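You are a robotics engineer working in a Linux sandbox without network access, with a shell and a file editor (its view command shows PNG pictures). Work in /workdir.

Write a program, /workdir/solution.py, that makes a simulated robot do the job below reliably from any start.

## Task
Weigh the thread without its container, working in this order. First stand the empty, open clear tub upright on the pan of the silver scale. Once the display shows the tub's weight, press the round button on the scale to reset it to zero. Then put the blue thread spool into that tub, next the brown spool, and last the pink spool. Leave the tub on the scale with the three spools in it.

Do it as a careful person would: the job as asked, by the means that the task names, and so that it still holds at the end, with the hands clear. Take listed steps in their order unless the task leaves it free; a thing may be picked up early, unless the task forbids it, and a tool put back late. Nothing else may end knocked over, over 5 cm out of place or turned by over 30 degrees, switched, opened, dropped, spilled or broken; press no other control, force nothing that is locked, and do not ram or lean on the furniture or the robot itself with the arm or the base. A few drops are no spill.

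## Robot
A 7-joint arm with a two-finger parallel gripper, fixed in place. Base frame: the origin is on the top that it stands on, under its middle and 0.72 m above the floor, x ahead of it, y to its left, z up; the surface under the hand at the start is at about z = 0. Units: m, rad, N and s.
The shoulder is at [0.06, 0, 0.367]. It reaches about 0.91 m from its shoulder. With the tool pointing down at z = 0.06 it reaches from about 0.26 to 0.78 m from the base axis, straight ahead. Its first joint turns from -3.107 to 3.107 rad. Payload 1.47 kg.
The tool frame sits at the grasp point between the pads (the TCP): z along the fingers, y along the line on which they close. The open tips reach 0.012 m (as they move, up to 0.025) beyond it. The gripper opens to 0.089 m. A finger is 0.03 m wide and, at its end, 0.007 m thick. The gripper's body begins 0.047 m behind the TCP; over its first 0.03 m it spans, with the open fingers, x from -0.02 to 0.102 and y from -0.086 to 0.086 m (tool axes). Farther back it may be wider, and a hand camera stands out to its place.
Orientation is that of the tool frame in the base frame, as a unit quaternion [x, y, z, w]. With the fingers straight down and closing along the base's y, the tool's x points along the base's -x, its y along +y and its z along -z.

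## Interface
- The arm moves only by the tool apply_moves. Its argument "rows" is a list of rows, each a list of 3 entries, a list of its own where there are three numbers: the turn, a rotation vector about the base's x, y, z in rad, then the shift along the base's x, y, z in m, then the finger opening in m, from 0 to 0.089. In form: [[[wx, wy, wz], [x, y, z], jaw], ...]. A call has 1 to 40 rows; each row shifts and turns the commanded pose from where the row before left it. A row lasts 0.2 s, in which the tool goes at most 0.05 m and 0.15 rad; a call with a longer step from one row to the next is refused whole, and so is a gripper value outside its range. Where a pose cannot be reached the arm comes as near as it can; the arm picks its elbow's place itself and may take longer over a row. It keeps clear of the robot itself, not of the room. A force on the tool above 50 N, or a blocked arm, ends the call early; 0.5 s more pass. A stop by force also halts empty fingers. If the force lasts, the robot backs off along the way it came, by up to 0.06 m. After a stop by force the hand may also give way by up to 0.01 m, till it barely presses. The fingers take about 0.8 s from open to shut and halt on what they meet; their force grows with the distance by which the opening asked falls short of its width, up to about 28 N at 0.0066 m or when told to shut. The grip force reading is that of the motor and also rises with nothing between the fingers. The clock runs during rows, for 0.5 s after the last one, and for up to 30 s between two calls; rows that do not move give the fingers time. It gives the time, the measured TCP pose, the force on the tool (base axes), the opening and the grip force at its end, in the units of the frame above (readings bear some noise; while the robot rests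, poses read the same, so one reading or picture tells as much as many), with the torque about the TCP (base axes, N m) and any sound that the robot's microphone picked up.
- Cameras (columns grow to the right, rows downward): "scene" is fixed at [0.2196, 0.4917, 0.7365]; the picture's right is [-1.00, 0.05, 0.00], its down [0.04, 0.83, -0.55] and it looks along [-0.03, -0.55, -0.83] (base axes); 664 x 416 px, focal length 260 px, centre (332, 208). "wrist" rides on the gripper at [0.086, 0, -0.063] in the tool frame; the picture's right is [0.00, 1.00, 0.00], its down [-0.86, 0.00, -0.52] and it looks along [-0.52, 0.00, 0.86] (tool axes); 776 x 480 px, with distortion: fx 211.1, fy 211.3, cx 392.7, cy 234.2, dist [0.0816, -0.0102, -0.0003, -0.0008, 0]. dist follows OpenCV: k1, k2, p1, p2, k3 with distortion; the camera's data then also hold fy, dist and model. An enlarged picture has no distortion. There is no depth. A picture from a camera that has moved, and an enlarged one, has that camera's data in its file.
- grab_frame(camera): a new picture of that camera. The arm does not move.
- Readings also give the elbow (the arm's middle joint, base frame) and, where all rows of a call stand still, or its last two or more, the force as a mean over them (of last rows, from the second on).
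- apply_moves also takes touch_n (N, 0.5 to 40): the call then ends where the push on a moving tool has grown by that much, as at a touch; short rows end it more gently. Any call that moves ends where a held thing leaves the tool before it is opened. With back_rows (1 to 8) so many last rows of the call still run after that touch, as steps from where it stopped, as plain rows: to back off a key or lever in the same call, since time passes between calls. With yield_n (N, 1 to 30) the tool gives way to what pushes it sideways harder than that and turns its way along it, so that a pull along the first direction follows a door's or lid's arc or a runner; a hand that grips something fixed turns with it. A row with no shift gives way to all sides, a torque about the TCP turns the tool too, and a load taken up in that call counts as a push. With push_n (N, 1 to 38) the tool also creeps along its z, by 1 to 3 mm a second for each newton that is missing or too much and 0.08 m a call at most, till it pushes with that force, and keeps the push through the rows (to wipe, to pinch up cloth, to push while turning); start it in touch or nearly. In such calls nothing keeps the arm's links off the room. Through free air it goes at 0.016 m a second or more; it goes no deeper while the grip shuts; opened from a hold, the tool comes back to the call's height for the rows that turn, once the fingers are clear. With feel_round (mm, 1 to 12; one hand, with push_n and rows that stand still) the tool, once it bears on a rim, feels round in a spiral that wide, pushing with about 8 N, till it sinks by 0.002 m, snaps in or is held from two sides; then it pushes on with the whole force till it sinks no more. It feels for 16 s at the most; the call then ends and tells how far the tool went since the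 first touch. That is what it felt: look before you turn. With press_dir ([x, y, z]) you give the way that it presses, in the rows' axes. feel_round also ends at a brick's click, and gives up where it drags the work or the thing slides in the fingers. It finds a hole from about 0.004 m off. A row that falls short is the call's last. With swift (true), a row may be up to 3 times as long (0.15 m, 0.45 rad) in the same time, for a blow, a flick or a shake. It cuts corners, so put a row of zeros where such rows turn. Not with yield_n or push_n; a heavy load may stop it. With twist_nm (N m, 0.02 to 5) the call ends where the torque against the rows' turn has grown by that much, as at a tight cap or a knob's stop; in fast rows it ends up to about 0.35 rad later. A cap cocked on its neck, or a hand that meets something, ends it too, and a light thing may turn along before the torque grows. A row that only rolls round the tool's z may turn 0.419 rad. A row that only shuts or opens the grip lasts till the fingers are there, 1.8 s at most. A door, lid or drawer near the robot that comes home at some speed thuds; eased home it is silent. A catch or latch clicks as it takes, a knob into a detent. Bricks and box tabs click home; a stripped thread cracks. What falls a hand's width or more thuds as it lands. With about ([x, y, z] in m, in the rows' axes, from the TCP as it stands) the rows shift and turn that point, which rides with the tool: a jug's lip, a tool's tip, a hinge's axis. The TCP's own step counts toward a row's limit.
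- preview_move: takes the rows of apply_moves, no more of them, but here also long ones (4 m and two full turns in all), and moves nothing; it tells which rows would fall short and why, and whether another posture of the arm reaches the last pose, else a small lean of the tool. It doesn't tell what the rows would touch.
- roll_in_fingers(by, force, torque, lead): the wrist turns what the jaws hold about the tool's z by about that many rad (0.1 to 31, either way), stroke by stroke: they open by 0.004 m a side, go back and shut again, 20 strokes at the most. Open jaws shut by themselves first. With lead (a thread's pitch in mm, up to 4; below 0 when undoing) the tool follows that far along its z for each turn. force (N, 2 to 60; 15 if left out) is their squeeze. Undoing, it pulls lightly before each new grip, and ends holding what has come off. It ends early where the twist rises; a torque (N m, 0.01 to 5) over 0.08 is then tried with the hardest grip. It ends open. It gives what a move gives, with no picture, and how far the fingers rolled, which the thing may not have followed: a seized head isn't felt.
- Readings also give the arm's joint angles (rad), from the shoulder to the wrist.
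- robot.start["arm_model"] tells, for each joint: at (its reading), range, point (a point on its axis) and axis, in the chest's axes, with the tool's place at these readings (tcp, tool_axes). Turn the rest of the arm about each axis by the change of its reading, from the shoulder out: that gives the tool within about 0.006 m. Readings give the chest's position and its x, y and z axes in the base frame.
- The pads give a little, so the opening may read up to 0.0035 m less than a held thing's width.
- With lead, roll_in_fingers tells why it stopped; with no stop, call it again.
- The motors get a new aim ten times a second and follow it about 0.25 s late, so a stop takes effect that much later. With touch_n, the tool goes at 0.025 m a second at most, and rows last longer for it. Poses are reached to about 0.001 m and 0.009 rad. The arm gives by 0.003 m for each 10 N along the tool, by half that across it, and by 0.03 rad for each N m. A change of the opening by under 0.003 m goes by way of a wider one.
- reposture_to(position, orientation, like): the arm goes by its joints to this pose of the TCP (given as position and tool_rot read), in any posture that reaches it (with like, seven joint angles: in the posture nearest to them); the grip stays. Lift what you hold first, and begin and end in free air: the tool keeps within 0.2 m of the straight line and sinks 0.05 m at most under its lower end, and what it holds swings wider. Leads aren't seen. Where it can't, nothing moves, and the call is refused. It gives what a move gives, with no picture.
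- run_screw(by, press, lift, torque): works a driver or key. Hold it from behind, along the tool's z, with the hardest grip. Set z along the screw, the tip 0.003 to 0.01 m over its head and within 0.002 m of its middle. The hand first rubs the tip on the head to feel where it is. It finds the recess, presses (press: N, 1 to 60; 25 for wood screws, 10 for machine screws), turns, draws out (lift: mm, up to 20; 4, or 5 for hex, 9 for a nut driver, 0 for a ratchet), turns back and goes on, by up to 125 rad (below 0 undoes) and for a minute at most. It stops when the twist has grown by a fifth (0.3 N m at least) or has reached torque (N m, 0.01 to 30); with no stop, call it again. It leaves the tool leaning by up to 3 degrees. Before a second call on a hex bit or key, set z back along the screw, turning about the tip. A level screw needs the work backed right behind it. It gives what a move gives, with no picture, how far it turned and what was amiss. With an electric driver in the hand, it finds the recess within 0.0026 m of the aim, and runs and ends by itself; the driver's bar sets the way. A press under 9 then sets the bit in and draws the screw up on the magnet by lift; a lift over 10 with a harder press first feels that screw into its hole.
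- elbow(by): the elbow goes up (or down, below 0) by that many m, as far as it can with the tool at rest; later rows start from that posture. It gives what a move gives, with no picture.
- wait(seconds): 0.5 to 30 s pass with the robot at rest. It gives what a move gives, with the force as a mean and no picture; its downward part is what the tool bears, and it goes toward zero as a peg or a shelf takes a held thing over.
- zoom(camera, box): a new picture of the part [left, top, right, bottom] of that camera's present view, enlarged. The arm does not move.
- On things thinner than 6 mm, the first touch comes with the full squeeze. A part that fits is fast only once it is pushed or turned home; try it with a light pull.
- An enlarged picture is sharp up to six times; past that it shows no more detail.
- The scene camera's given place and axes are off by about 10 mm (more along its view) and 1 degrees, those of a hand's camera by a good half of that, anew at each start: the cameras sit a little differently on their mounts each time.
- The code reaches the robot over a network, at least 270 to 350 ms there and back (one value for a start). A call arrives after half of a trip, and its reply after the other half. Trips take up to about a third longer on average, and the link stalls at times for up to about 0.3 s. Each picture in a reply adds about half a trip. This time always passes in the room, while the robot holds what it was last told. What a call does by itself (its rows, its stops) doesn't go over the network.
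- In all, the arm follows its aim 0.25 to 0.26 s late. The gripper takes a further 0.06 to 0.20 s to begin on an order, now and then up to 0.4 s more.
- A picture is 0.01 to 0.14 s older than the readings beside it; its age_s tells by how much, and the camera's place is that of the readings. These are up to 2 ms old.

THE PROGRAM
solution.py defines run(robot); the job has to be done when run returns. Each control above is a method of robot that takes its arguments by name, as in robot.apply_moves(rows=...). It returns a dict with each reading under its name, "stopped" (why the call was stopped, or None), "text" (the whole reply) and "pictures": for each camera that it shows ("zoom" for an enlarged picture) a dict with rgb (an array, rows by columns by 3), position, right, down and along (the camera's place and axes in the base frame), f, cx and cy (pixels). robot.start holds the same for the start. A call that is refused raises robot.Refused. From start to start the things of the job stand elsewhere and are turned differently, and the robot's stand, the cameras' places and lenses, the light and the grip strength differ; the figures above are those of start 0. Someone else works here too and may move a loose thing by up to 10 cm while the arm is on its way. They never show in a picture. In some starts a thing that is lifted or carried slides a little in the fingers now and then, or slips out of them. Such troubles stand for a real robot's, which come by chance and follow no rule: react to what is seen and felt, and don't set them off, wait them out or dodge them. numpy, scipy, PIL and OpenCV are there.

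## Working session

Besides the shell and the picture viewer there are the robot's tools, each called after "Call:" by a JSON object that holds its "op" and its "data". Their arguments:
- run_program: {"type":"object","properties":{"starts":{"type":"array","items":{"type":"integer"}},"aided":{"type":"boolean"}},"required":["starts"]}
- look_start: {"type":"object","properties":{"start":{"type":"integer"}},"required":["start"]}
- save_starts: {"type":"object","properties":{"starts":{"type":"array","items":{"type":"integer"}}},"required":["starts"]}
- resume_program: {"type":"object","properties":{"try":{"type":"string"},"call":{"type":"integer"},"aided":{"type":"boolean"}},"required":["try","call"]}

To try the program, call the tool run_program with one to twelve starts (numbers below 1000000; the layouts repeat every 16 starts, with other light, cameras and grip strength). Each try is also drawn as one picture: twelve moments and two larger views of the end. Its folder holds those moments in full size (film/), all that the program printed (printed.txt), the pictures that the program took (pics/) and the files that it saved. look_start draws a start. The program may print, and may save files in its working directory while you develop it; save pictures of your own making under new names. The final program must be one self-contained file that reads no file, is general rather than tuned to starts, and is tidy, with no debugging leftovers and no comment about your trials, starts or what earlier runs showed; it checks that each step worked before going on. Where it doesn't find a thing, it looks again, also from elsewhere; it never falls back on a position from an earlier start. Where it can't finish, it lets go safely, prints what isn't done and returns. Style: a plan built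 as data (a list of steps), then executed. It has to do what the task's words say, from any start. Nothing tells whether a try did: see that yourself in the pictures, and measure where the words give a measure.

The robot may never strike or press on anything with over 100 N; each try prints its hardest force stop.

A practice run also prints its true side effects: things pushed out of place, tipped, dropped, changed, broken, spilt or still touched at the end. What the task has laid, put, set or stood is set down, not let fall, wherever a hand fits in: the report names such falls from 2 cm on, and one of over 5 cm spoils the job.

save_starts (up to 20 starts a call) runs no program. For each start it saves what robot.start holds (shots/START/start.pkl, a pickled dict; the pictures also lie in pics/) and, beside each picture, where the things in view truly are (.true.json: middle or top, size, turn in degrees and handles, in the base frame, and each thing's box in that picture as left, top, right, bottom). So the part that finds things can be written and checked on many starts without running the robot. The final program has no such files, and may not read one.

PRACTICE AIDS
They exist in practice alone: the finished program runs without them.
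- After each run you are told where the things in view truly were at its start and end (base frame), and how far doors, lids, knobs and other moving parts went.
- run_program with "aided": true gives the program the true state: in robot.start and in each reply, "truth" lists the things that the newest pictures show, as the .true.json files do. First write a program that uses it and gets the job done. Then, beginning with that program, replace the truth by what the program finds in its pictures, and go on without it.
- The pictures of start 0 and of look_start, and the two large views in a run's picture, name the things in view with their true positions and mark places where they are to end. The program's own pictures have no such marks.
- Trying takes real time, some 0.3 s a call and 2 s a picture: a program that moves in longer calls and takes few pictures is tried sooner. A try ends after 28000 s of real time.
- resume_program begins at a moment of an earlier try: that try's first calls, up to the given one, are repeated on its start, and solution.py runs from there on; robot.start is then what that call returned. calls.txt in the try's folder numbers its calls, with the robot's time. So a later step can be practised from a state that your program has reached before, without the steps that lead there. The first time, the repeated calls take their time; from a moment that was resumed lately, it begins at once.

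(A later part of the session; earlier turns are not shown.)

View /workdir/pics/m_scene0.png

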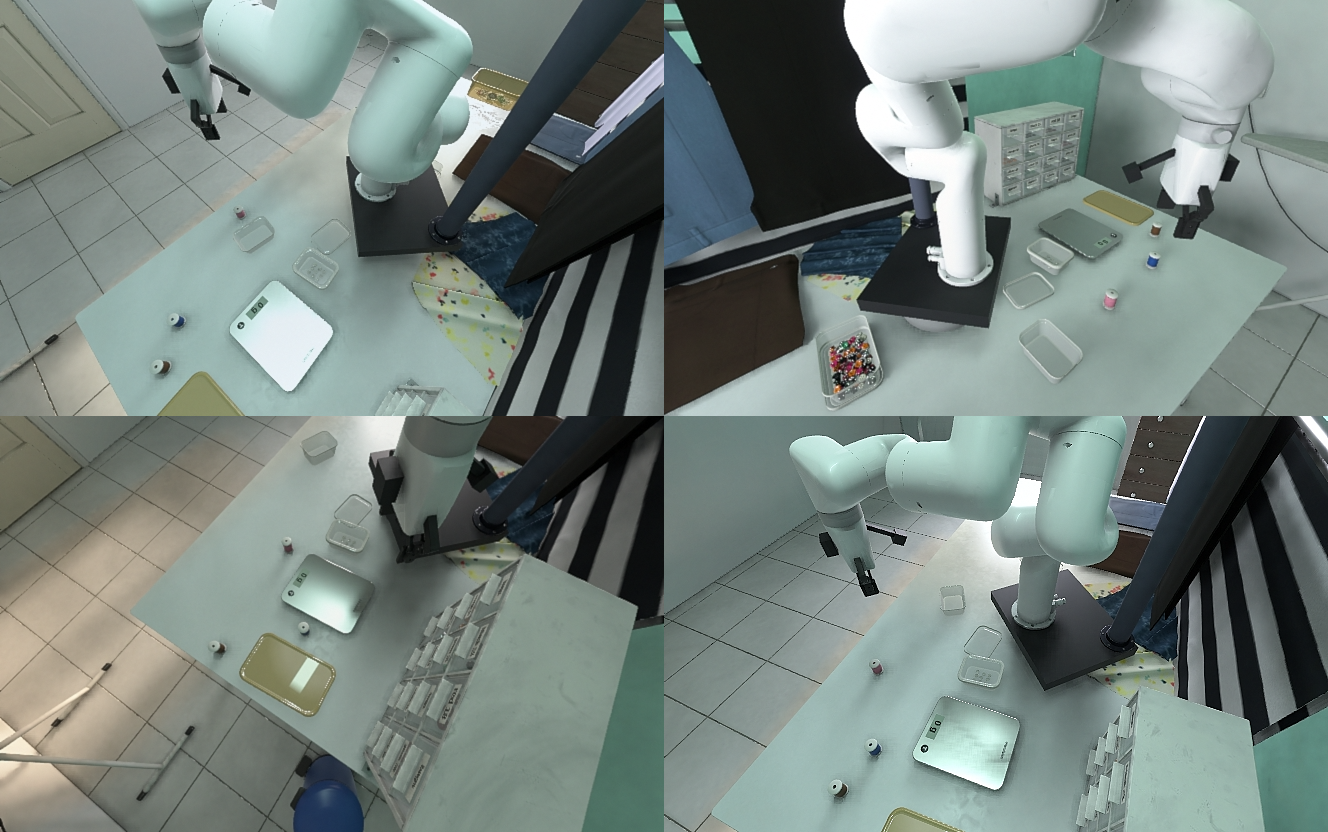

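View /workdir/pics/m_scene1.png

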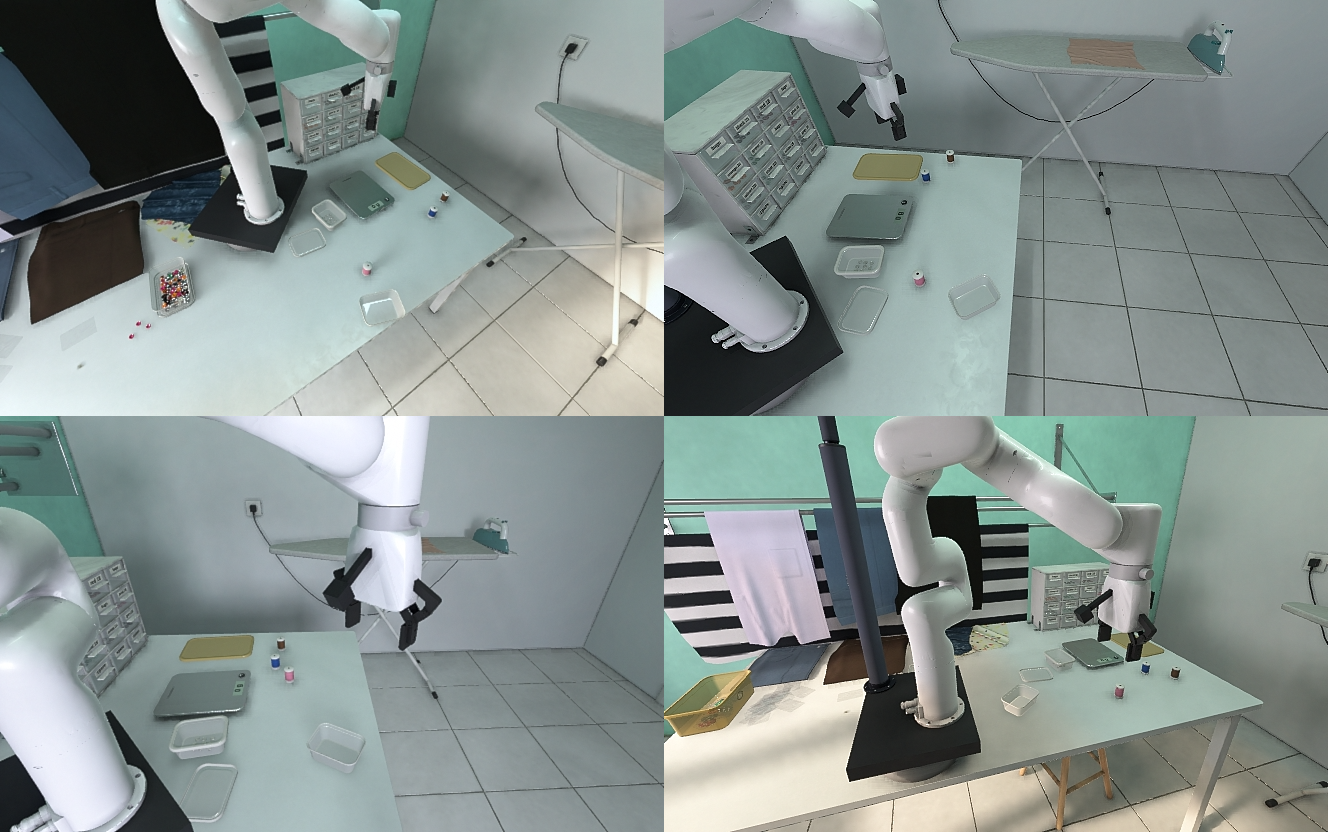

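View /workdir/pics/m_scene2.png

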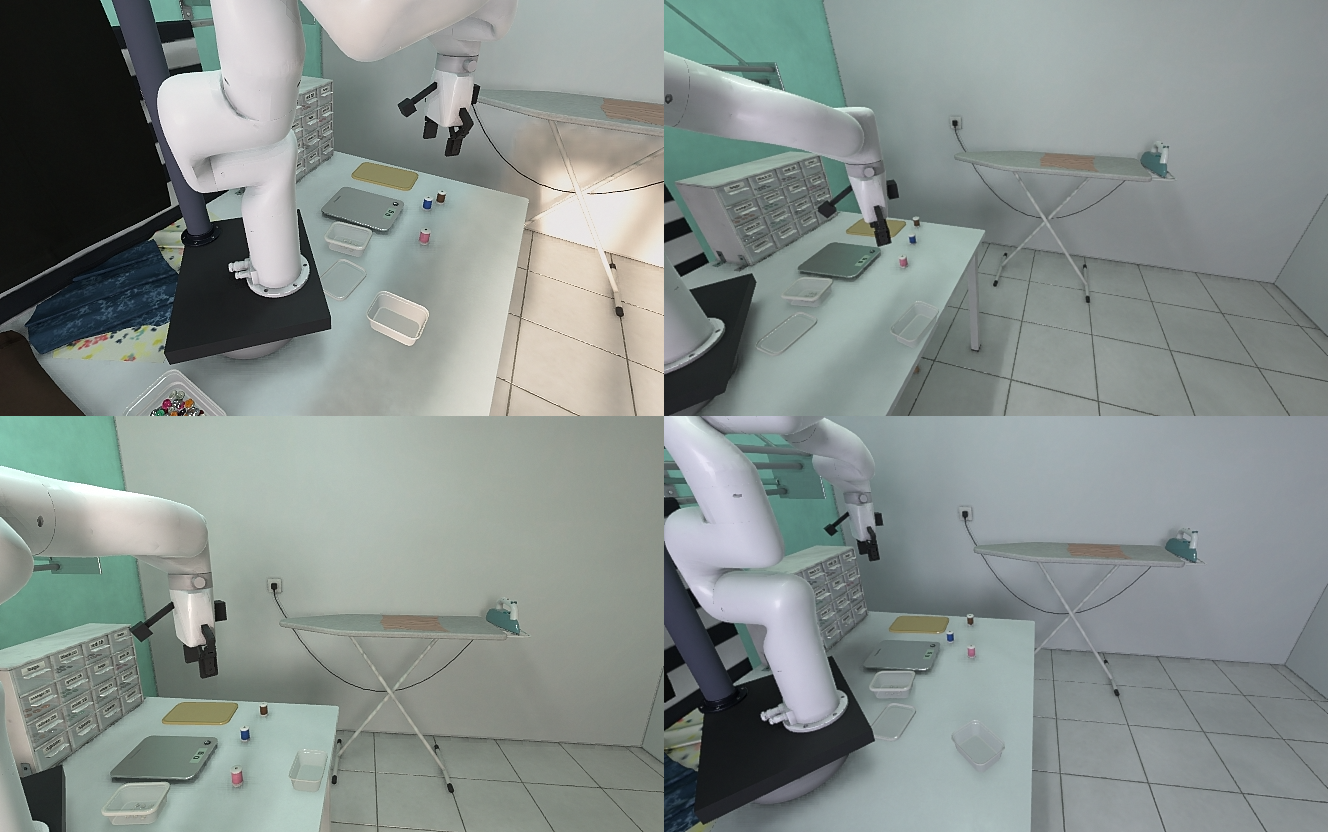

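View /workdir/pics/m_scene3.png

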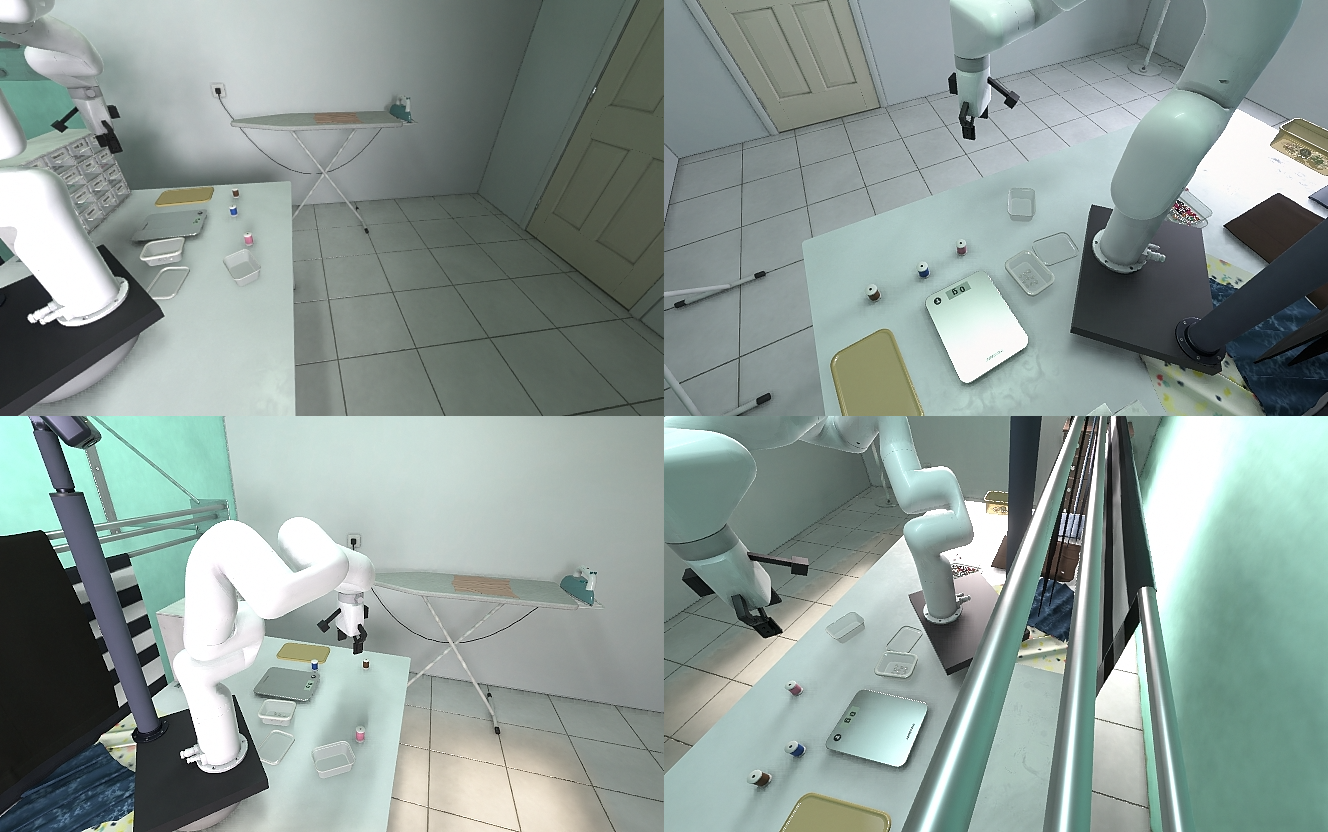

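```bash
cd /workdir; python3 -c "
import pickle,json,numpy as np
for s in (7,13):
    d=pickle.load(open(f'shots/{s}/start.pkl','rb'))
    print(d['arm_model'])
for s in range(20):
    d=pickle.load(open(f'shots/{s}/start.pkl','rb'))
    w=d['pictures']['wrist']
    print(s,d['arm_model']['point'][0],w['f'],w['fy'],w['cx'],w['cy'],w['right'],(w['position']-d['position']).round(4))
"; which gcc g++ cc; python3 --version
```

```text
{'at': [-0.83235, -0.17628, 0.45553, 2.29144, 0.09111, 1.01072, 2.71032], 'range': [[-3.05433, 3.05433], [-2.02458, 2.05949], [-3.05433, 3.05433], [-0.05236, 3.15905], [-3.05433, 3.05433], [-1.65806, 3.10669], [-3.05433, 3.05433]], 'point': [[0.06, 0.0, 0.0], [0.06, 0.0, 0.0], [0.0254, 0.038, 0.2885], [0.0737, 0.0192, 0.2968], [0.3775, -0.1128, 0.1802], [0.3775, -0.1128, 0.1802], [0.4465, -0.1446, 0.0832]], 'axis': [[0.0, 0.0, 1.0], [0.7395, 0.6732, 0.0], [-0.1181, 0.1297, 0.9845], [0.3725, 0.9248, -0.0772], [0.7696, -0.3543, -0.5313], [0.4181, 0.9084, -0.0001], [-0.0001, -0.0001, -1.0]], 'slides': [False, False, False, False, False, False, False], 'tcp': [0.4465, -0.1446, -0.0666], 'tool_axes': [[-1.0, 0.0001, 0.0001], [0.0001, 1.0, -0.0001], [-0.0001, -0.0001, -1.0]]}
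{'at': [-0.45012, -0.05044, 0.09756, 2.25322, 0.00611, 0.93846, 2.78537], 'range': [[-3.05433, 3.05433], [-2.02458, 2.05949], [-3.05433, 3.05433], [-0.05236, 3.15905], [-3.05433, 3.05433], [-1.65806, 3.10669], [-3.05433, 3.05433]], 'point': [[0.06, 0.0, 0.0], [0.06, 0.0, 0.0], [0.0467, 0.0064, 0.2927], [0.0959, -0.0117, 0.2953], [0.3979, -0.1236, 0.1554], [0.3979, -0.1236, 0.1554], [0.4692, -0.1501, 0.0584]], 'axis': [[0.0, 0.0, 1.0], [0.4351, 0.9004, 0.0], [-0.0453, 0.0219, 0.9987], [0.3455, 0.9384, -0.0049], [0.756, -0.2814, -0.591], [0.3488, 0.9372, 0.0], [0.0, 0.0, -1.0]], 'slides': [False, False, False, False, False, False, False], 'tcp': [0.4692, -0.1501, -0.0914], 'tool_axes': [[-1.0, 0.0002, 0.0], [0.0002, 1.0, 0.0], [0.0, 0.0, -1.0]]}
0 [0.06, 0.0, 0.0] 211.1 211.3 392.7 234.2 [-6.e-04  1.e+00 -1.e-04] [-0.0869 -0.0004  0.0631]
1 [0.06, 0.0, 0.0] 211.1 211.3 392.7 234.2 [ 1.e-03  1.e+00 -1.e-04] [-0.0873  0.      0.0633]
2 [0.06, 0.0, 0.0] 211.1 211.3 392.7 234.2 [-3.e-04  1.e+00 -2.e-04] [-0.0854  0.0004  0.063 ]
3 [0.06, 0.0, 0.0] 211.1 211.3 392.7 234.2 [-4.e-04  1.e+00  1.e-04] [-0.0872  0.      0.0631]
4 [0.06, 0.0, 0.0] 211.1 211.3 392.7 234.2 [8.e-04 1.e+00 4.e-04] [-0.0866  0.0008  0.0634]
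5 [0.06, 0.0, 0.0] 211.1 211.3 392.7 234.2 [-1.2e-03  1.0e+00 -8.0e-04] [-0.0871 -0.0008  0.0634]
6 [0.06, 0.0, 0.0] 211.1 211.3 392.7 234.2 [-6.0e-04  1.0e+00 -1.4e-03] [-0.0868 -0.0006  0.063 ]
7 [0.06, 0.0, 0.0] 211.1 211.3 392.7 234.2 [ 0.0012  1.     -0.0023] [-0.0855 -0.0005  0.0632]
8 [0.06, 0.0, 0.0] 211.1 211.3 392.7 234.2 [ 0.001   1.     -0.0012] [-0.0854 -0.0008  0.0632]
9 [0.06, 0.0, 0.0] 211.1 211.3 392.7 234.2 [-5.e-04  1.e+00 -6.e-04] [-0.0865 -0.0007  0.0629]
10 [0.06, 0.0, 0.0] 211.1 211.3 392.7 234.2 [6.e-04 1.e+00 1.e-03] [-0.0877  0.001   0.063 ]
11 [0.06, 0.0, 0.0] 211.1 211.3 392.7 234.2 [ 0.0014  1.     -0.001 ] [-0.0855  0.0007  0.0633]
12 [0.06, 0.0, 0.0] 211.1 211.3 392.7 234.2 [7.e-04 1.e+00 6.e-04] [-0.0863 -0.0009  0.0633]
13 [0.06, 0.0, 0.0] 211.1 211.3 392.7 234.2 [7.0e-04 1.0e+00 1.1e-03] [-0.0858  0.0007  0.0631]
14 [0.06, 0.0, 0.0] 211.1 211.3 392.7 234.2 [ 1.1e-03  1.0e+00 -2.0e-04] [-0.0861 -0.0006  0.0631]
15 [0.06, 0.0, 0.0] 211.1 211.3 392.7 234.2 [1.7e-03 1.0e+00 1.0e-04] [-0.0866 -0.0007  0.0632]
16 [0.06, 0.0, 0.0] 211.1 211.3 392.7 234.2 [9.e-04 1.e+00 1.e-04] [-0.0874 -0.0003  0.0632]
17 [0.06, 0.0, 0.0] 211.1 211.3 392.7 234.2 [3.e-04 1.e+00 5.e-04] [-0.0853 -0.0006  0.0634]
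18 [0.06, 0.0, 0.0] 211.1 211.3 392.7 234.2 [-1.4e-03  1.0e+00 -4.0e-04] [-0.0854  0.0007  0.0634]
19 [0.06, 0.0, 0.0] 211.1 211.3 392.7 234.2 [8.0e-04 1.0e+00 1.3e-03] [-0.0864 -0.0009  0.0631]
Python 3.13.15which: no gcc in (/usr/local/sbin:/usr/local/bin:/usr/sbin:/usr/bin:/sbin:/bin)
which: no g++ in (/usr/local/sbin:/usr/local/bin:/usr/sbin:/usr/bin:/sbin:/bin)
which: no cc in (/usr/local/sbin:/usr/local/bin:/usr/sbin:/usr/bin:/sbin:/bin)
```

```bash
cd /workdir; cat > solution.py <<'EOF'
import numpy as np, cv2, pickle, time
from scipy.spatial.transform import Rotation as Rot
def proj(c,P):
    d=np.asarray(P)-c['position']; x,y,z=d@c['right'],d@c['down'],d@c['along']
    x,y=x/z,y/z; k=c.get('dist',np.zeros(5)); r=x*x+y*y; s=1+k[0]*r+k[1]*r*r
    return c['cx']+c['f']*x*s, c['cy']+c.get('fy',c['f'])*y*s
def run(robot):
    st=robot.start
    T={}
    for t in st['truth']:
        T.setdefault(t['name'],[]).append(t)
    p=np.array(st['position']); R=Rot.from_quat(st['tool_rot'])
    def go(q,jaw=0.089,**kw):
        nonlocal p
        q=np.array(q); n=int(np.ceil(np.linalg.norm(q-p)/0.04))+1
        r=robot.apply_moves(rows=[[[0,0,0],list((q-p)/n),jaw]]*n,**kw); p=q
        return r
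    def shot(P,h):
        g=robot.grab_frame(camera='wrist'); c=g['pictures']['wrist']
        u,v=proj(c,P); s=h*c['f']/((np.array(P)-c['position'])@c['along'])
        z=robot.zoom(camera='wrist',box=[max(0,int(u-s)),max(0,int(v-s)),min(776,int(u+s)),min(480,int(v+s))])
        c=z['pictures']['zoom']
        print(g.get('t'),z.get('t'),u,v,s,{k:(v if k!='rgb' else v.shape) for k,v in c.items()})
        return g,z
    tub=np.array(T['sorting tub'][0]['centre'])
    r=go([tub[0]+0.05,tub[1],0.16])
    print(r['text'],r.keys(),r['pictures'].keys())
    g,z=shot(tub,0.09); print(g['text'],g.keys(),z['text'],z.keys())
    b=np.array(T['shirt button tub lid'][0]['centre'])
    go([b[0]+0.086,b[1],0.16]); shot(b,0.09)
    b=np.array(T['scale tare button'][0]['centre']); pan=np.array(T['scale pan'][0]['top'])
    go([b[0],b[1],0.16]); shot(pan,0.16); shot(b,0.06)
    go([b[0],b[1],0.08],0.0);robot.wait(seconds=1); shot(b,0.06)
    b=np.array(T['thread spool'][0]['centre'])
    go([b[0],b[1],0.12]); shot(b,0.05)
    b=np.array(T['thread spool'][1]['centre']);shot(b,0.05)
    b=np.array(T['thread spool'][2]['centre']);shot(b,0.05)
    r=robot.preview_move(rows=[[[0,0,0],[0.35,0,0],0.089]]);print(r)
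    r=robot.preview_move(rows=[[[0,0,2],[0.0,0,0],0.089],[[0,0,2],[0.0,0,0],0.089]]);print(r['text'])
    r=robot.preview_move(rows=[[[0,0,-2],[0.0,0,0],0.089]]);print(r['text'])
    z=robot.zoom(camera='scene',box=[200,100,500,300]);print({k:(v if k!='rgb' else v.shape) for k,v in z['pictures']['zoom'].items()})
EOF
```

```text
(no output)
```

Call:
{"op": "run_program", "data": {"starts": [13], "aided": true}}

```text
start 13: the program ran to its end; ended at 22 s after 26 calls; force stops 0; side effects: none; picture: runs/002_start13/film.png
truly, at the start (base frame, m): sorting tub middle [0.332, -0.141, 0.02], turned 14.0 degrees; scale pan top [0.333, 0.245, 0.018], turned 48.0 degrees; scale tare button middle [0.447, 0.217, 0.019], slid to -0.0 (shut 0.0, open 0.002); thread spool middle [0.516, 0.153, 0.022], turned 6.0 degrees; thread spool middle [0.605, 0.247, 0.022], turned -38.0 degrees; thread spool middle [0.448, 0.058, 0.022], turned 14.0 degrees; shirt button tub lid middle [0.255, 0.085, 0.039], turned 53.0 degrees; sorting tub lid middle [0.205, -0.028, 0.004], turned 129.0 degrees; shirt button tub middle [0.255, 0.085, 0.02], turned 53.0 degrees
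truly, at the end (base frame, m): sorting tub middle [0.332, -0.141, 0.02], turned 14.0 degrees; scale pan top [0.333, 0.245, 0.018], turned 48.0 degrees; scale tare button middle [0.447, 0.217, 0.019], slid to -0.0 (shut 0.0, open 0.002); thread spool middle [0.516, 0.153, 0.022], turned 6.0 degrees; thread spool middle [0.605, 0.247, 0.022], turned -38.0 degrees; thread spool middle [0.448, 0.058, 0.022], turned 14.0 degrees; scale middle [0.347, 0.233, 0.009], turned 48.0 degrees; 11 mm shirt button middle [0.276, 0.083, 0.004], turned 94.0 degrees; shirt button tub lid middle [0.255, 0.085, 0.039], turned 53.0 degrees; 11 mm shirt button middle [0.263, 0.095, 0.004], turned 94.0 degrees; 11 mm shirt button middle [0.265, 0.073, 0.004], turned 127.0 degrees; shirt button tub middle [0.255, 0.085, 0.02], turned 53.0 degrees; 11 mm shirt button middle [0.253, 0.107, 0.004], turned 135.0 degrees; 11 mm shirt button middle [0.256, 0.084, 0.004], turned 111.0 degrees; yellow lid middle [0.495, 0.424, 0.004], turned 49.0 degrees; 11 mm shirt button middle [0.258, 0.062, 0.004], turned 49.0 degrees
truly, parts that move: scale tare button slides from 0 (shut) to 2 (open) mm: -0 at the start, -0 to -0 on the way, -0 at the end
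.000e-04, 5.177e-01]), 'along': array([ 0.5177,  0.0015, -0.8555]), 'f': 747.0, 'cx': 867.9, 'cy': 583.8, 'age_s': 0.088, 'rgb': (481, 776, 3)}
{'stopped': None, 'text': 'would fall short: row 1 (row 1: joint 7 at its end (1 is at the shoulder); short by 0.106 m and 0.0 rad; no clear posture reaches the last pose from here)', 'would fall short': 'row 1 (row 1: joint 7 at its end (1 is at the shoulder); short by 0.106 m and 0.0 rad; no clear posture reaches the last pose from here)', 'truth': [{'name': 'sorting tub', 'centre': [0.332, -0.141, 0.02], 'size': [0.08, 0.11, 0.04], 'yaw': 14.0, 'tilt': 0, 'foot_top_z': [0.0, 0.04]}, {'name': 'scale pan', 'top': [0.333, 0.245, 0.018], 'size': [0.146, 0.14], 'yaw': 48.0}, {'name': 'scale tare button', 'centre': [0.447, 0.217, 0.019], 'handles': [[0.447, 0.217, 0.021]], 'moves': 'slides', 'axis': [0.0, 0.0, -1.0], 'now': -0.0, 'shut_open': [0.0, 0.002]}, {'name': 'thread spool', 'centre': [0.516, 0.153, 0.022], 'size': [0.028, 0.028, 0.043], 'yaw': 6.0, 'tilt': 0, 'foot_top_z': [0.0, 0.043]}, {'name': 'thread spool', 'centre': [0.605, 0.247, 0.022], 'size': [0.028, 0.028, 0.043], 'yaw': -38.0, 'tilt': 0, 'foot_top_z': [0.0, 0.043]}, {'name': 'thread spool', 'centre': [0.448, 0.058, 0.022], 'size': [0.028, 0.028, 0.043], 'yaw': 14.0, 'tilt': 0, 'foot_top_z': [0.0, 0.043]}, {'name': 'scale', 'centre': [0.347, 0.233, 0.009], 'size': [0.17, 0.22, 0.018], 'yaw': 48.0, 'tilt': 0, 'foot_top_z': [0.0, 0.018]}, {'name': 'shirt button tub lid', 'centre': [0.255, 0.085, 0.039], 'size': [0.086, 0.116, 0.007], 'yaw': 53.0, 'tilt': 0, 'foot_top_z': [0.035, 0.042]}, {'name': 'shirt button tub', 'centre': [0.255, 0.085, 0.02], 'size': [0.08, 0.11, 0.04], 'yaw': 53.0, 'tilt': 0, 'foot_top_z': [0.0, 0.04]}, {'name': 'yellow lid', 'centre': [0.495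, 0.424, 0.004], 'size': [0.138, 0.226, 0.007], 'yaw': 49.0, 'tilt': 0, 'foot_top_z': [0.0, 0.007]}, {'name': 'sorting tub lid', 'centre': [0.205, -0.028, 0.004], 'size': [0.086, 0.116, 0.007], 'yaw': 129.0, 'tilt': 180, 'foot_top_z': [0.0, 0.007]}], 'pictures': {}}
every row is in reach
would fall short: row 1 (row 1: joint 7 at its end (1 is at the shoulder); short by 0.0 m and 1.571 rad; another posture of the arm reaches the last pose)
{'position': array([0.2228, 0.4904, 0.7378]), 'right': array([-0.9587, -0.2845,  0.    ]), 'down': array([-0.2132,  0.7184, -0.6621]), 'along': array([ 0.1884, -0.6348, -0.7494]), 'f': 654.7, 'cx': 294.6, 'cy': 224.6, 'age_s': 0.089, 'rgb': (416, 664, 3)}
```

```bash
cd /workdir; ls runs/002_start13 runs/002_start13/pics runs/002_start13/film; head -c 3500 runs/002_start13/printed.txt; cat runs/002_start13/calls.txt | cut -c1-150 | head -12
```

```text
runs/002_start13:
calls.txt
film
film.png
pics
printed.txt
solution.py

runs/002_start13/film:
00_0s.png
01_0s.png
02_5s.png
03_5s.png
04_5s.png
05_11s.png
06_11s.png
07_17s.png
08_17s.png
09_17s.png
10_22s.png
11_22s.png

runs/002_start13/pics:
000_scene.json
000_scene.png
000_wrist.json
000_wrist.png
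002_wrist.json
002_wrist.png
003_zoom.json
003_zoom.png
006_wrist.json
006_wrist.png
007_zoom.json
007_zoom.png
009_wrist.json
009_wrist.png
010_zoom.json
010_zoom.png
011_wrist.json
011_wrist.png
012_zoom.json
012_zoom.png
016_wrist.json
016_wrist.png
017_zoom.json
017_zoom.png
020_wrist.json
020_wrist.png
021_zoom.json
021_zoom.png
022_wrist.json
022_wrist.png
023_zoom.json
023_zoom.png
024_wrist.json
024_wrist.png
025_zoom.json
025_zoom.png
029_zoom.json
029_zoom.png
t: 1.7
position: [0.3829, -0.1399, 0.1604]
tool_rot: [0.0, 1.0, 0.0, 0.0]
wrist_force: [0.1, -0.2, -0.8]
ft_torque: [0.03, 0.0, -0.02]
finger_gap: 0.0889
grasp_force: 0.1
joint angles: [-0.469, -0.061, 0.063, 2.669, 0.009, 0.534, 2.726]
elbow: [0.0914, -0.0102, 0.6611]
joints allow a turn about the tool's z of: [0.349, -5.76]
chest position: [-0.0001, -0.0001, 0.3668]
chest axes: [[1.0, 0.0, 0.0], [0.0, 1.0, 0.0], [0.0, 0.0, 1.0]] dict_keys(['stopped', 'text', 't', 'position', 'tool_rot', 'wrist_force', 'ft_torque', 'finger_gap', 'grasp_force', 'joint angles', 'elbow', "joints allow a turn about the tool's z of", 'chest position', 'chest axes', 'truth', 'pictures']) dict_keys([])
None None 390.2620600707084 150.59227702366695 98.70418482053385 {'position': array([ 0.2972, -0.1391,  0.2239]), 'right': array([8.e-04, 1.e+00, 1.e-03]), 'down': array([ 0.8561, -0.0011,  0.5168]), 'along': array([ 5.168e-01,  5.000e-04, -8.561e-01]), 'f': 537.7, 'cx': 395.5, 'cy': 443.1, 'age_s': 0.066, 'rgb': (481, 776, 3)}
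taken dict_keys(['stopped', 'text', 'taken', 'truth', 'pictures']) 2.55 times; it has an f, cx and cy of its own dict_keys(['stopped', 'text', '2.55 times; it has an f, cx and cy of its own', 'truth', 'pictures'])
None None 390.73458584710323 102.24951329672845 120.27170428214492 {'position': array([0.2555, 0.0862, 0.2238]), 'right': array([7.e-04, 1.e+00, 1.e-03]), 'down': array([ 0.8563, -0.0011,  0.5165]), 'along': array([ 5.165e-01,  4.000e-04, -8.563e-01]), 'f': 493.9, 'cx': 392.4, 'cy': 508.5, 'age_s': 0.065, 'rgb': (481, 776, 3)}
None None 428.1240850674135 54.99235669991819 209.24303346643333 {'position': array([0.361 , 0.2189, 0.2235]), 'right': array([4.0e-04, 1.0e+00, 1.4e-03]), 'down': array([ 0.8562, -0.001 ,  0.5166]), 'along': array([ 0.5166,  0.0009, -0.8562]), 'f': 411.2, 'cx': 329.5, 'cy': 423.0, 'age_s': 0.094, 'rgb': (481, 776, 3)}
None None 390.61887454141277 203.20726428981493 57.690008437607815 {'position': array([0.3611, 0.2189, 0.2236]), 'right': array([3.0e-04, 1.0e+00, 1.3e-03]), 'down': array([ 0.8562, -0.0009,  0.5166]), 'along': array([ 0.5166,  0.0009, -0.8562]), 'f': 894.1, 'cx': 398.9, 'cy': 371.9, 'age_s': 0.076, 'rgb': (481, 776, 3)}
None None 391.9855036440214 247.0638906877435 84.04446433896366 {'position': array([0.361 , 0.2177, 0.1431]), 'right': array([ 1.2e-03,  1.0e+00, -7.0e-04]), 'down': array([ 8.550e-01, -6.000e-04,  5.186e-01]), 'along': array([ 0.5186, -0.0012, -0.855 ]), 'f': 612.7, 'cx': 391.1, 'cy': 204.5, 'age_s': 0.077, 'rgb': (481, 776, 3)}
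None None 391.80473078735423 222.8442513285624 57.910010970257396 {'position': array([0.4297, 0.1536, 0.1828]), 'right': array([-1.2e-03,  1.0e+00,  7.0e-04]), 'down': array([8.555e-01, 6.000e-04, 5.177e-01]), 'along': array([ 0.5177,  0.0013, -0.8555]), 'f': 882.2, 'cx': 394.8, 'cy': 290.3, 'age_s': 0.084, 'rgb': (481, 776, 3)}
None None 480.3870265523815 297.1844440535752 46.20308072774733 {'position': array([0.4298, 0.1536, 0.1828]), 'right': array([-1.3e-03,  1.0e+00,  9.0e-04]), 'down': array([8.555e-01, 6.000e-04, 5.177e-01]), 'along': array([ 0.5177,  0.0015, -0.8555]), 'f': 1116.3, 'cx': -61.8, 'cy': -81.3, 'age_s': 0.089, 'rgb': (481, 776, 3)}
None None 248.42760356044107 132.06481661850188 71.87942181023914 {'position': array([0.4297, 0.1536, 0.1828]), 'right': array([-1.3e-03,  1.0e+00,  9.0e-04]), 'down': array([8.555e-01, 6.000e-04, 5.177e-01]), 'along': array([ 0.5177,  0.0015, -0.8555]), 'f': 747.0, 'cx': 867.9, 'cy': 583.8, 'age_s':1 1.7 s apply_moves
2 2.0 s grab_frame
3 2.7 s zoom
4 5.2 s apply_moves
5 5.7 s grab_frame
6 6.3 s zoom
7 8.6 s apply_moves
8 9.0 s grab_frame
9 9.5 s zoom
10 10.1 s grab_frame
11 10.6 s zoom
12 12.3 s apply_moves
```

```bash
cd /workdir; mkdir -p dev; cat > dev/mont.py <<'EOF'
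import sys
from PIL import Image, ImageDraw
def mont(ims,out,cols=2,scale=1.0,labels=None):
    ims=[Image.open(i) if isinstance(i,str) else Image.fromarray(i) for i in ims]
    ims=[i.convert('RGB').resize((int(i.width*scale),int(i.height*scale)),Image.LANCZOS) for i in ims]
    w=max(i.width for i in ims);h=max(i.height for i in ims)
    M=Image.new('RGB',(cols*w,-(-len(ims)//cols)*h))
    for i,im in enumerate(ims):
        if labels: ImageDraw.Draw(im).text((2,2),str(labels[i]),fill=(255,0,0))
        M.paste(im,((i%cols)*w,(i//cols)*h))
    M.save(out)
if __name__=='__main__':
    mont(sys.argv[4:],sys.argv[1],int(sys.argv[2]),float(sys.argv[3]),[s.replace('runs/','').replace('/pics','').replace('.png','') for s in sys.argv[4:]])
EOF
P=runs/002_start13/pics; python3 dev/mont.py pics/a.png 2 1 $P/003_zoom.png $P/007_zoom.png $P/010_zoom.png $P/017_zoom.png $P/021_zoom.png $P/016_wrist.png
```

```text
(no output)
```

View /workdir/pics/a.png

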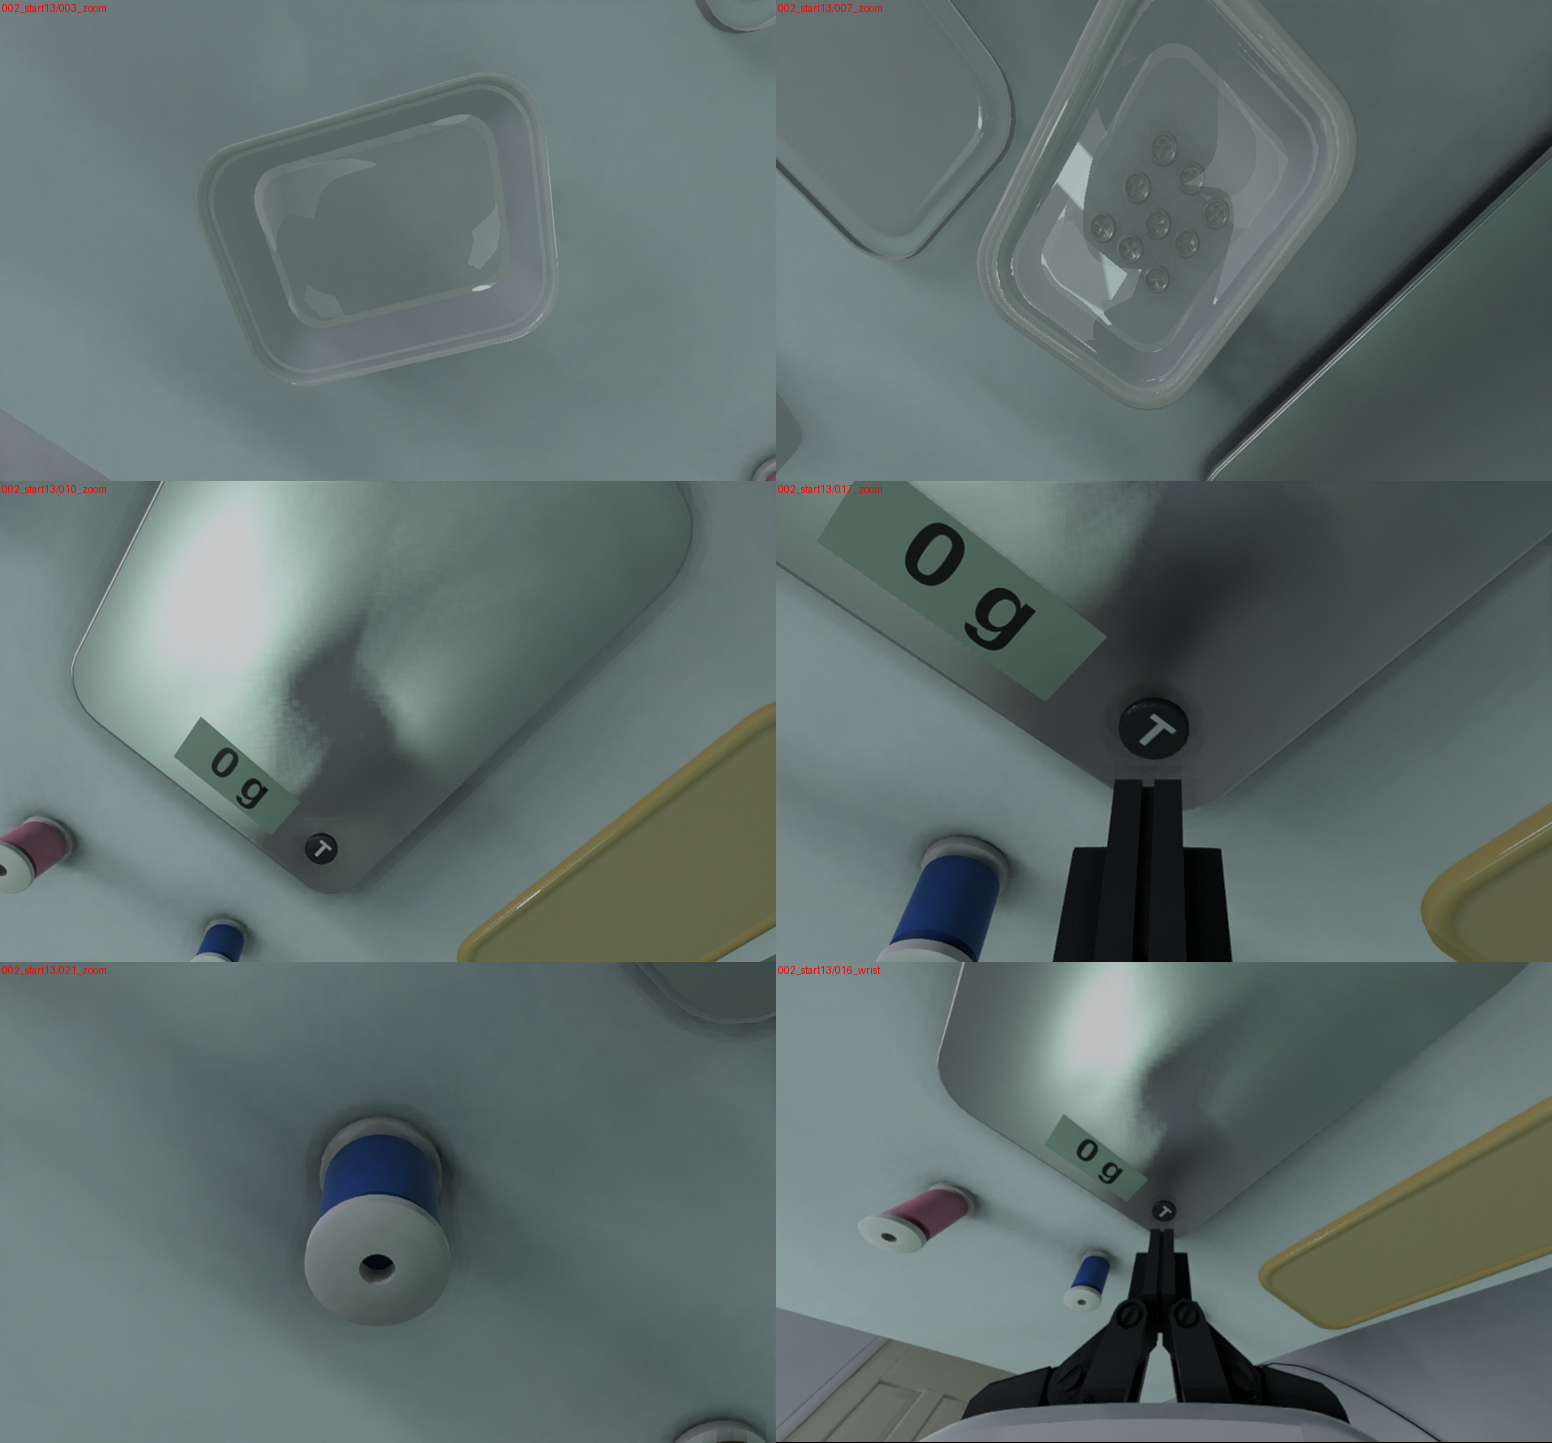

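```bash
cd /workdir; cat > solution.py <<'EOF'
import numpy as np, cv2, pickle, time, json
from scipy.spatial.transform import Rotation as Rot
np.set_printoptions(precision=4,suppress=True)
SH=np.array([0.06,0,0.367])
def wrap(a,period=2*np.pi): return (a+period/2)%period-period/2
def proj(c,P):
    d=np.asarray(P)-c['position']; x,y,z=d@c['right'],d@c['down'],d@c['along']
    x,y=x/z,y/z; k=c.get('dist',np.zeros(5)); r=x*x+y*y; s=1+k[0]*r+k[1]*r*r
    return c['cx']+c['f']*x*s, c['cy']+c.get('fy',c['f'])*y*s
def axes(h,p):
    ch,sh,cp,sp=np.cos(h),np.sin(h),np.cos(p),np.sin(p)
    return np.array([[cp*ch,cp*sh,sp],[sh,-ch,0],[sp*ch,sp*sh,-cp]]).T
def az(p): return np.arctan2(p[1]-SH[1],p[0]-SH[0])
def rad(p): return np.hypot(p[1]-SH[1],p[0]-SH[0])
def unit(a): return np.array([np.cos(a),np.sin(a),0])
def pitch_for(p,beyond=0):
    for f in np.radians(np.arange(0,56,1.)):
        L=0.247+beyond
        if np.hypot(rad(p)-L*np.sin(f)-0.076*np.cos(f),p[2]+L*np.cos(f)-0.076*np.sin(f)-SH[2])<0.642: return f
    return np.radians(50)
Z=np.array([0,0,1.])
CAM=np.array([0.086,0,-0.063])
def run(robot):
    st=robot.start; S=dict(r=st,jaw=0.089,n=0); log=[]
    known={}
    def upd(r):
        for t in r.get('truth',[]):
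            n=t['name']
            if n=='thread spool': continue
            known[n]=t
        sp=[t for t in r.get('truth',[]) if t['name']=='thread spool']
        if len(sp)==3: known['spools']=sp
        elif 'spools' in known:
            for t in sp:
                i=np.argmin([np.linalg.norm(np.subtract(t['centre'],o['centre'])) for o in known['spools']]); known['spools'][i]=t
    upd(st)
    def pose():
        r=S['r']; return np.array(r['position']),Rot.from_quat(r['tool_rot']).as_matrix()
    def go(q,h,f,jaw=None,speed=0.2,rest=1,**kw):
        if jaw is not None: S['jaw']=jaw
        p,R=pose(); q=np.array(q,float)
        h0=np.arctan2(R[0,1],-R[1,1]); f0=np.arctan2(R[2,0],-R[2,2])
        h0=az(p)+wrap(h0-az(p)); h=az(q)+wrap(h-az(q))
        a=np.array([az(p),rad(p),p[2],h0,f0]); b=np.array([az(q),rad(q),q[2],h,f]); d=b-a
        L=np.linalg.norm([d[0]*max(a[1],b[1]),d[1],d[2]])
        n=int(max(L/(speed*0.2),np.hypot(d[3],d[4])/0.13))+1
        w=np.r_[0.5,np.ones(n-1),0.5]; rows=[]
        for s in np.cumsum(w)/w.sum():
            v=a+s*d; p1=np.r_[SH[:2],v[2]]+v[1]*unit(v[0]); R1=axes(v[3],v[4])
            rows.append([Rot.from_matrix(R1@R.T).as_rotvec().tolist(),(p1-p).tolist(),S['jaw']]); p,R=p1,R1
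        rows+=[[[0,0,0],[0,0,0],S['jaw']]]*rest
        r=S['r']=robot.apply_moves(rows=rows,**kw)
        p,R=pose()
        print('go',r['t'],q,'err',(p-q)*1000,Rot.from_matrix(R@R1.T).as_rotvec(),r['stopped'],r['wrist_force'],r['finger_gap'],r['grasp_force'],r['joint angles'],[ (k,r[k]) for k in r if k not in st and 'joints allow' not in k])
        return r
    def grip(j):
        S['jaw']=j; r=S['r']=robot.apply_moves(rows=[[[0,0,0],[0,0,0],j]]*3); print('grip',j,r['t'],r['position'],r['finger_gap'],r['grasp_force'],r['wrist_force'],r['stopped'],[ (k,r[k]) for k in r if k not in st and 'joints allow' not in k]); return r
    def keep(tag,r):
        upd(r); c=list(r['pictures'].values())[0]; log.append(dict(tag=tag,pic=c,truth=r['truth'],pose=pose(),gap=S['r']['finger_gap'])); return c
    def wide(tag): return keep(tag,robot.grab_frame(camera='wrist'))
    def zoom(tag,P,h,cam='wrist'):
        p,R=pose(); c=dict(st['pictures'][cam])
        if cam=='wrist': c.update(position=p+R@CAM,right=R[:,1],down=R@[-.856,0,-.517],along=R@[-.517,0,.856])
        u,v=proj(c,P); s=h*c['f']/((np.array(P)-c['position'])@c['along']); H,W=c['rgb'].shape[:2]
        try: return keep(tag,robot.zoom(camera=cam,box=[max(0,int(u-s)),max(0,int(v-s)),min(W,int(u+s)),min(H,int(v+s))]))
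        except robot.Refused as e: print('refused',tag,e)
    def eye(c,h,f,**kw): return go(np.array(c)-axes(h,f)@CAM,h,f,**kw)
    def look(P,h,f,dist,**kw): return eye(np.array(P)-dist*(axes(h,f)@[-.517,0,.856]),h,f,**kw)
    try:
        f=np.radians(31); a0=np.clip(az(st['position']),-0.6,0.6)
        q=np.r_[SH[:2],0.32]+0.45*unit(a0)
        S['r']=robot.reposture_to(position=q.tolist(),orientation=Rot.from_matrix(axes(a0,f)).as_quat().tolist(),like=[a0,-0.3,0,2.4,0,0.6,0])
        print(S['r']['text'])
        for a in (0.65,0,-0.65)[::1 if a0>0 else -1]:
            c=np.r_[SH[:2],0.42]+0.48*unit(a); eye(c,a,f); wide('survey'); zoom('surveyz',c*[1,1,0],0.3)
        b=np.array(known['scale tare button']['handles'][0]); pan=np.array(known['scale pan']['top'])
        fb=pitch_for(b+0.1*Z)
        look((b+pan)/2,az(b),np.radians(28),0.28); wide('scale'); zoom('scalez',(b+pan)/2,0.17)
        for dh,ff,d in ((-1.2,0.5,0.2),(1.2,0.5,0.2),(0,0.9,0.2)):
            if rad(b)>0.68: dh*=0.6; ff=0.8
            look(b,az(b)+dh,ff,d); zoom('cal',b,0.09)
        t=np.array(known['shirt button tub lid']['centre']); look(t,az(t),0.35,0.2); zoom('closed',t,0.09)
        for k in range(2):
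            t=known['sorting tub']; c=np.array(t['centre']); h=az(c)+wrap(np.radians(t['yaw'])+np.pi/2-az(c),np.pi)
            f=pitch_for(pan+0.035*Z)
            if k==0: look(c,az(c),0.35,0.22); zoom('tub',c,0.1)
            else: go(c*[1,1,0]+0.09*Z,h,f); wide('tubhover'); zoom('tubhoverz',c,0.08)
        t=known['sorting tub']; c=np.array(t['centre']); h=az(c)+wrap(np.radians(t['yaw'])+np.pi/2-az(c),np.pi)
        go(c*[1,1,0]+0.07*Z,h,f)
        go(c*[1,1,0]+0.035*Z,h,f,touch_n=4); grip(0.074); wide('tubgrip')
        go(c*[1,1,0]+0.095*Z,h,f,speed=0.1); wide('tubheld'); zoom('side',pose()[0],0.07,'scene')
        h=az(pan); go(pan*[1,1,0]+0.095*Z,h,f); wide('tubheld')
        go(pan+0.045*Z,h,f); go(pan+0.03*Z,h,f,touch_n=2,speed=0.015); grip(0.089); go(pan+0.12*Z,h,f); wide('tubon')
        zoom('disp',(b+pan)/2,0.1)
        fb=pitch_for(b,0.0245); hb=az(b); zt=axes(hb,fb)[:,2]
        go(b-0.0245*zt+0.08*Z,hb,fb,jaw=0); zoom('disp',b,0.08)
        go(b-0.0245*zt+0.012*Z,hb,fb);zoom('side',pose()[0],0.05,'scene')
        go(b-0.0245*zt-0.006*Z,hb,fb,touch_n=4,speed=0.01)
        go(b-0.0245*zt+0.09*Z,hb,fb); zoom('disp',b,0.08)
        for i,slot in enumerate((0,-0.029,0.029)):
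            c=np.array(known['spools'][i]['centre']); g=c*[1,1,0]+0.036*Z
            tc=np.array(known['sorting tub']['centre'])
            f=max(pitch_for(g,0.01),pitch_for(tc+slot*unit(az(tc))+0.02*Z,0.01)); h=az(c); zt=axes(h,f)[:,2]
            go(g-0.01*zt+0.08*Z,h,f,jaw=0.06); wide('spool'); zoom('spoolz',c,0.05)
            c=np.array(known['spools'][i]['centre']); g=c*[1,1,0]+0.036*Z
            go(g-0.01*zt+0.04*Z,h,f)
            go(g-0.01*zt,h,f,touch_n=4); grip(0.018); zoom('spoolgrip',c,0.04)
            go(g-0.01*zt+0.075*Z,h,f,speed=0.1); zoom('spoolheld',c+0.075*Z,0.04); zoom('side',pose()[0],0.05,'scene')
            t=known['sorting tub']; tc=np.array(t['centre']); h=az(tc)+wrap(np.radians(t['yaw'])+np.pi/2-az(tc),np.pi); zt=axes(h,f)[:,2]
            g=tc*[1,1,0]+slot*unit(h)+0.056*Z-0.01*zt
            go(g+0.055*Z,h,f); zoom('over',tc+0.02*Z,0.08)
            go(g-0.006*Z,h,f,touch_n=2); grip(0.036); zoom('side',pose()[0],0.05,'scene'); go(g+0.07*Z,h,f,speed=0.1); grip(0.089); zoom('after',tc+0.02*Z,0.08)
        look(tc,az(tc),0.9,0.25); zoom('end',tc,0.13)
    finally:
        for e in log: e['pic']=dict(e['pic'],rgb=cv2.imencode('.png',e['pic']['rgb'])[1])
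        pickle.dump(log,open('log.pkl','wb'))
EOF
cp solution.py dev/aided1.py
```

```text
(no output)
```

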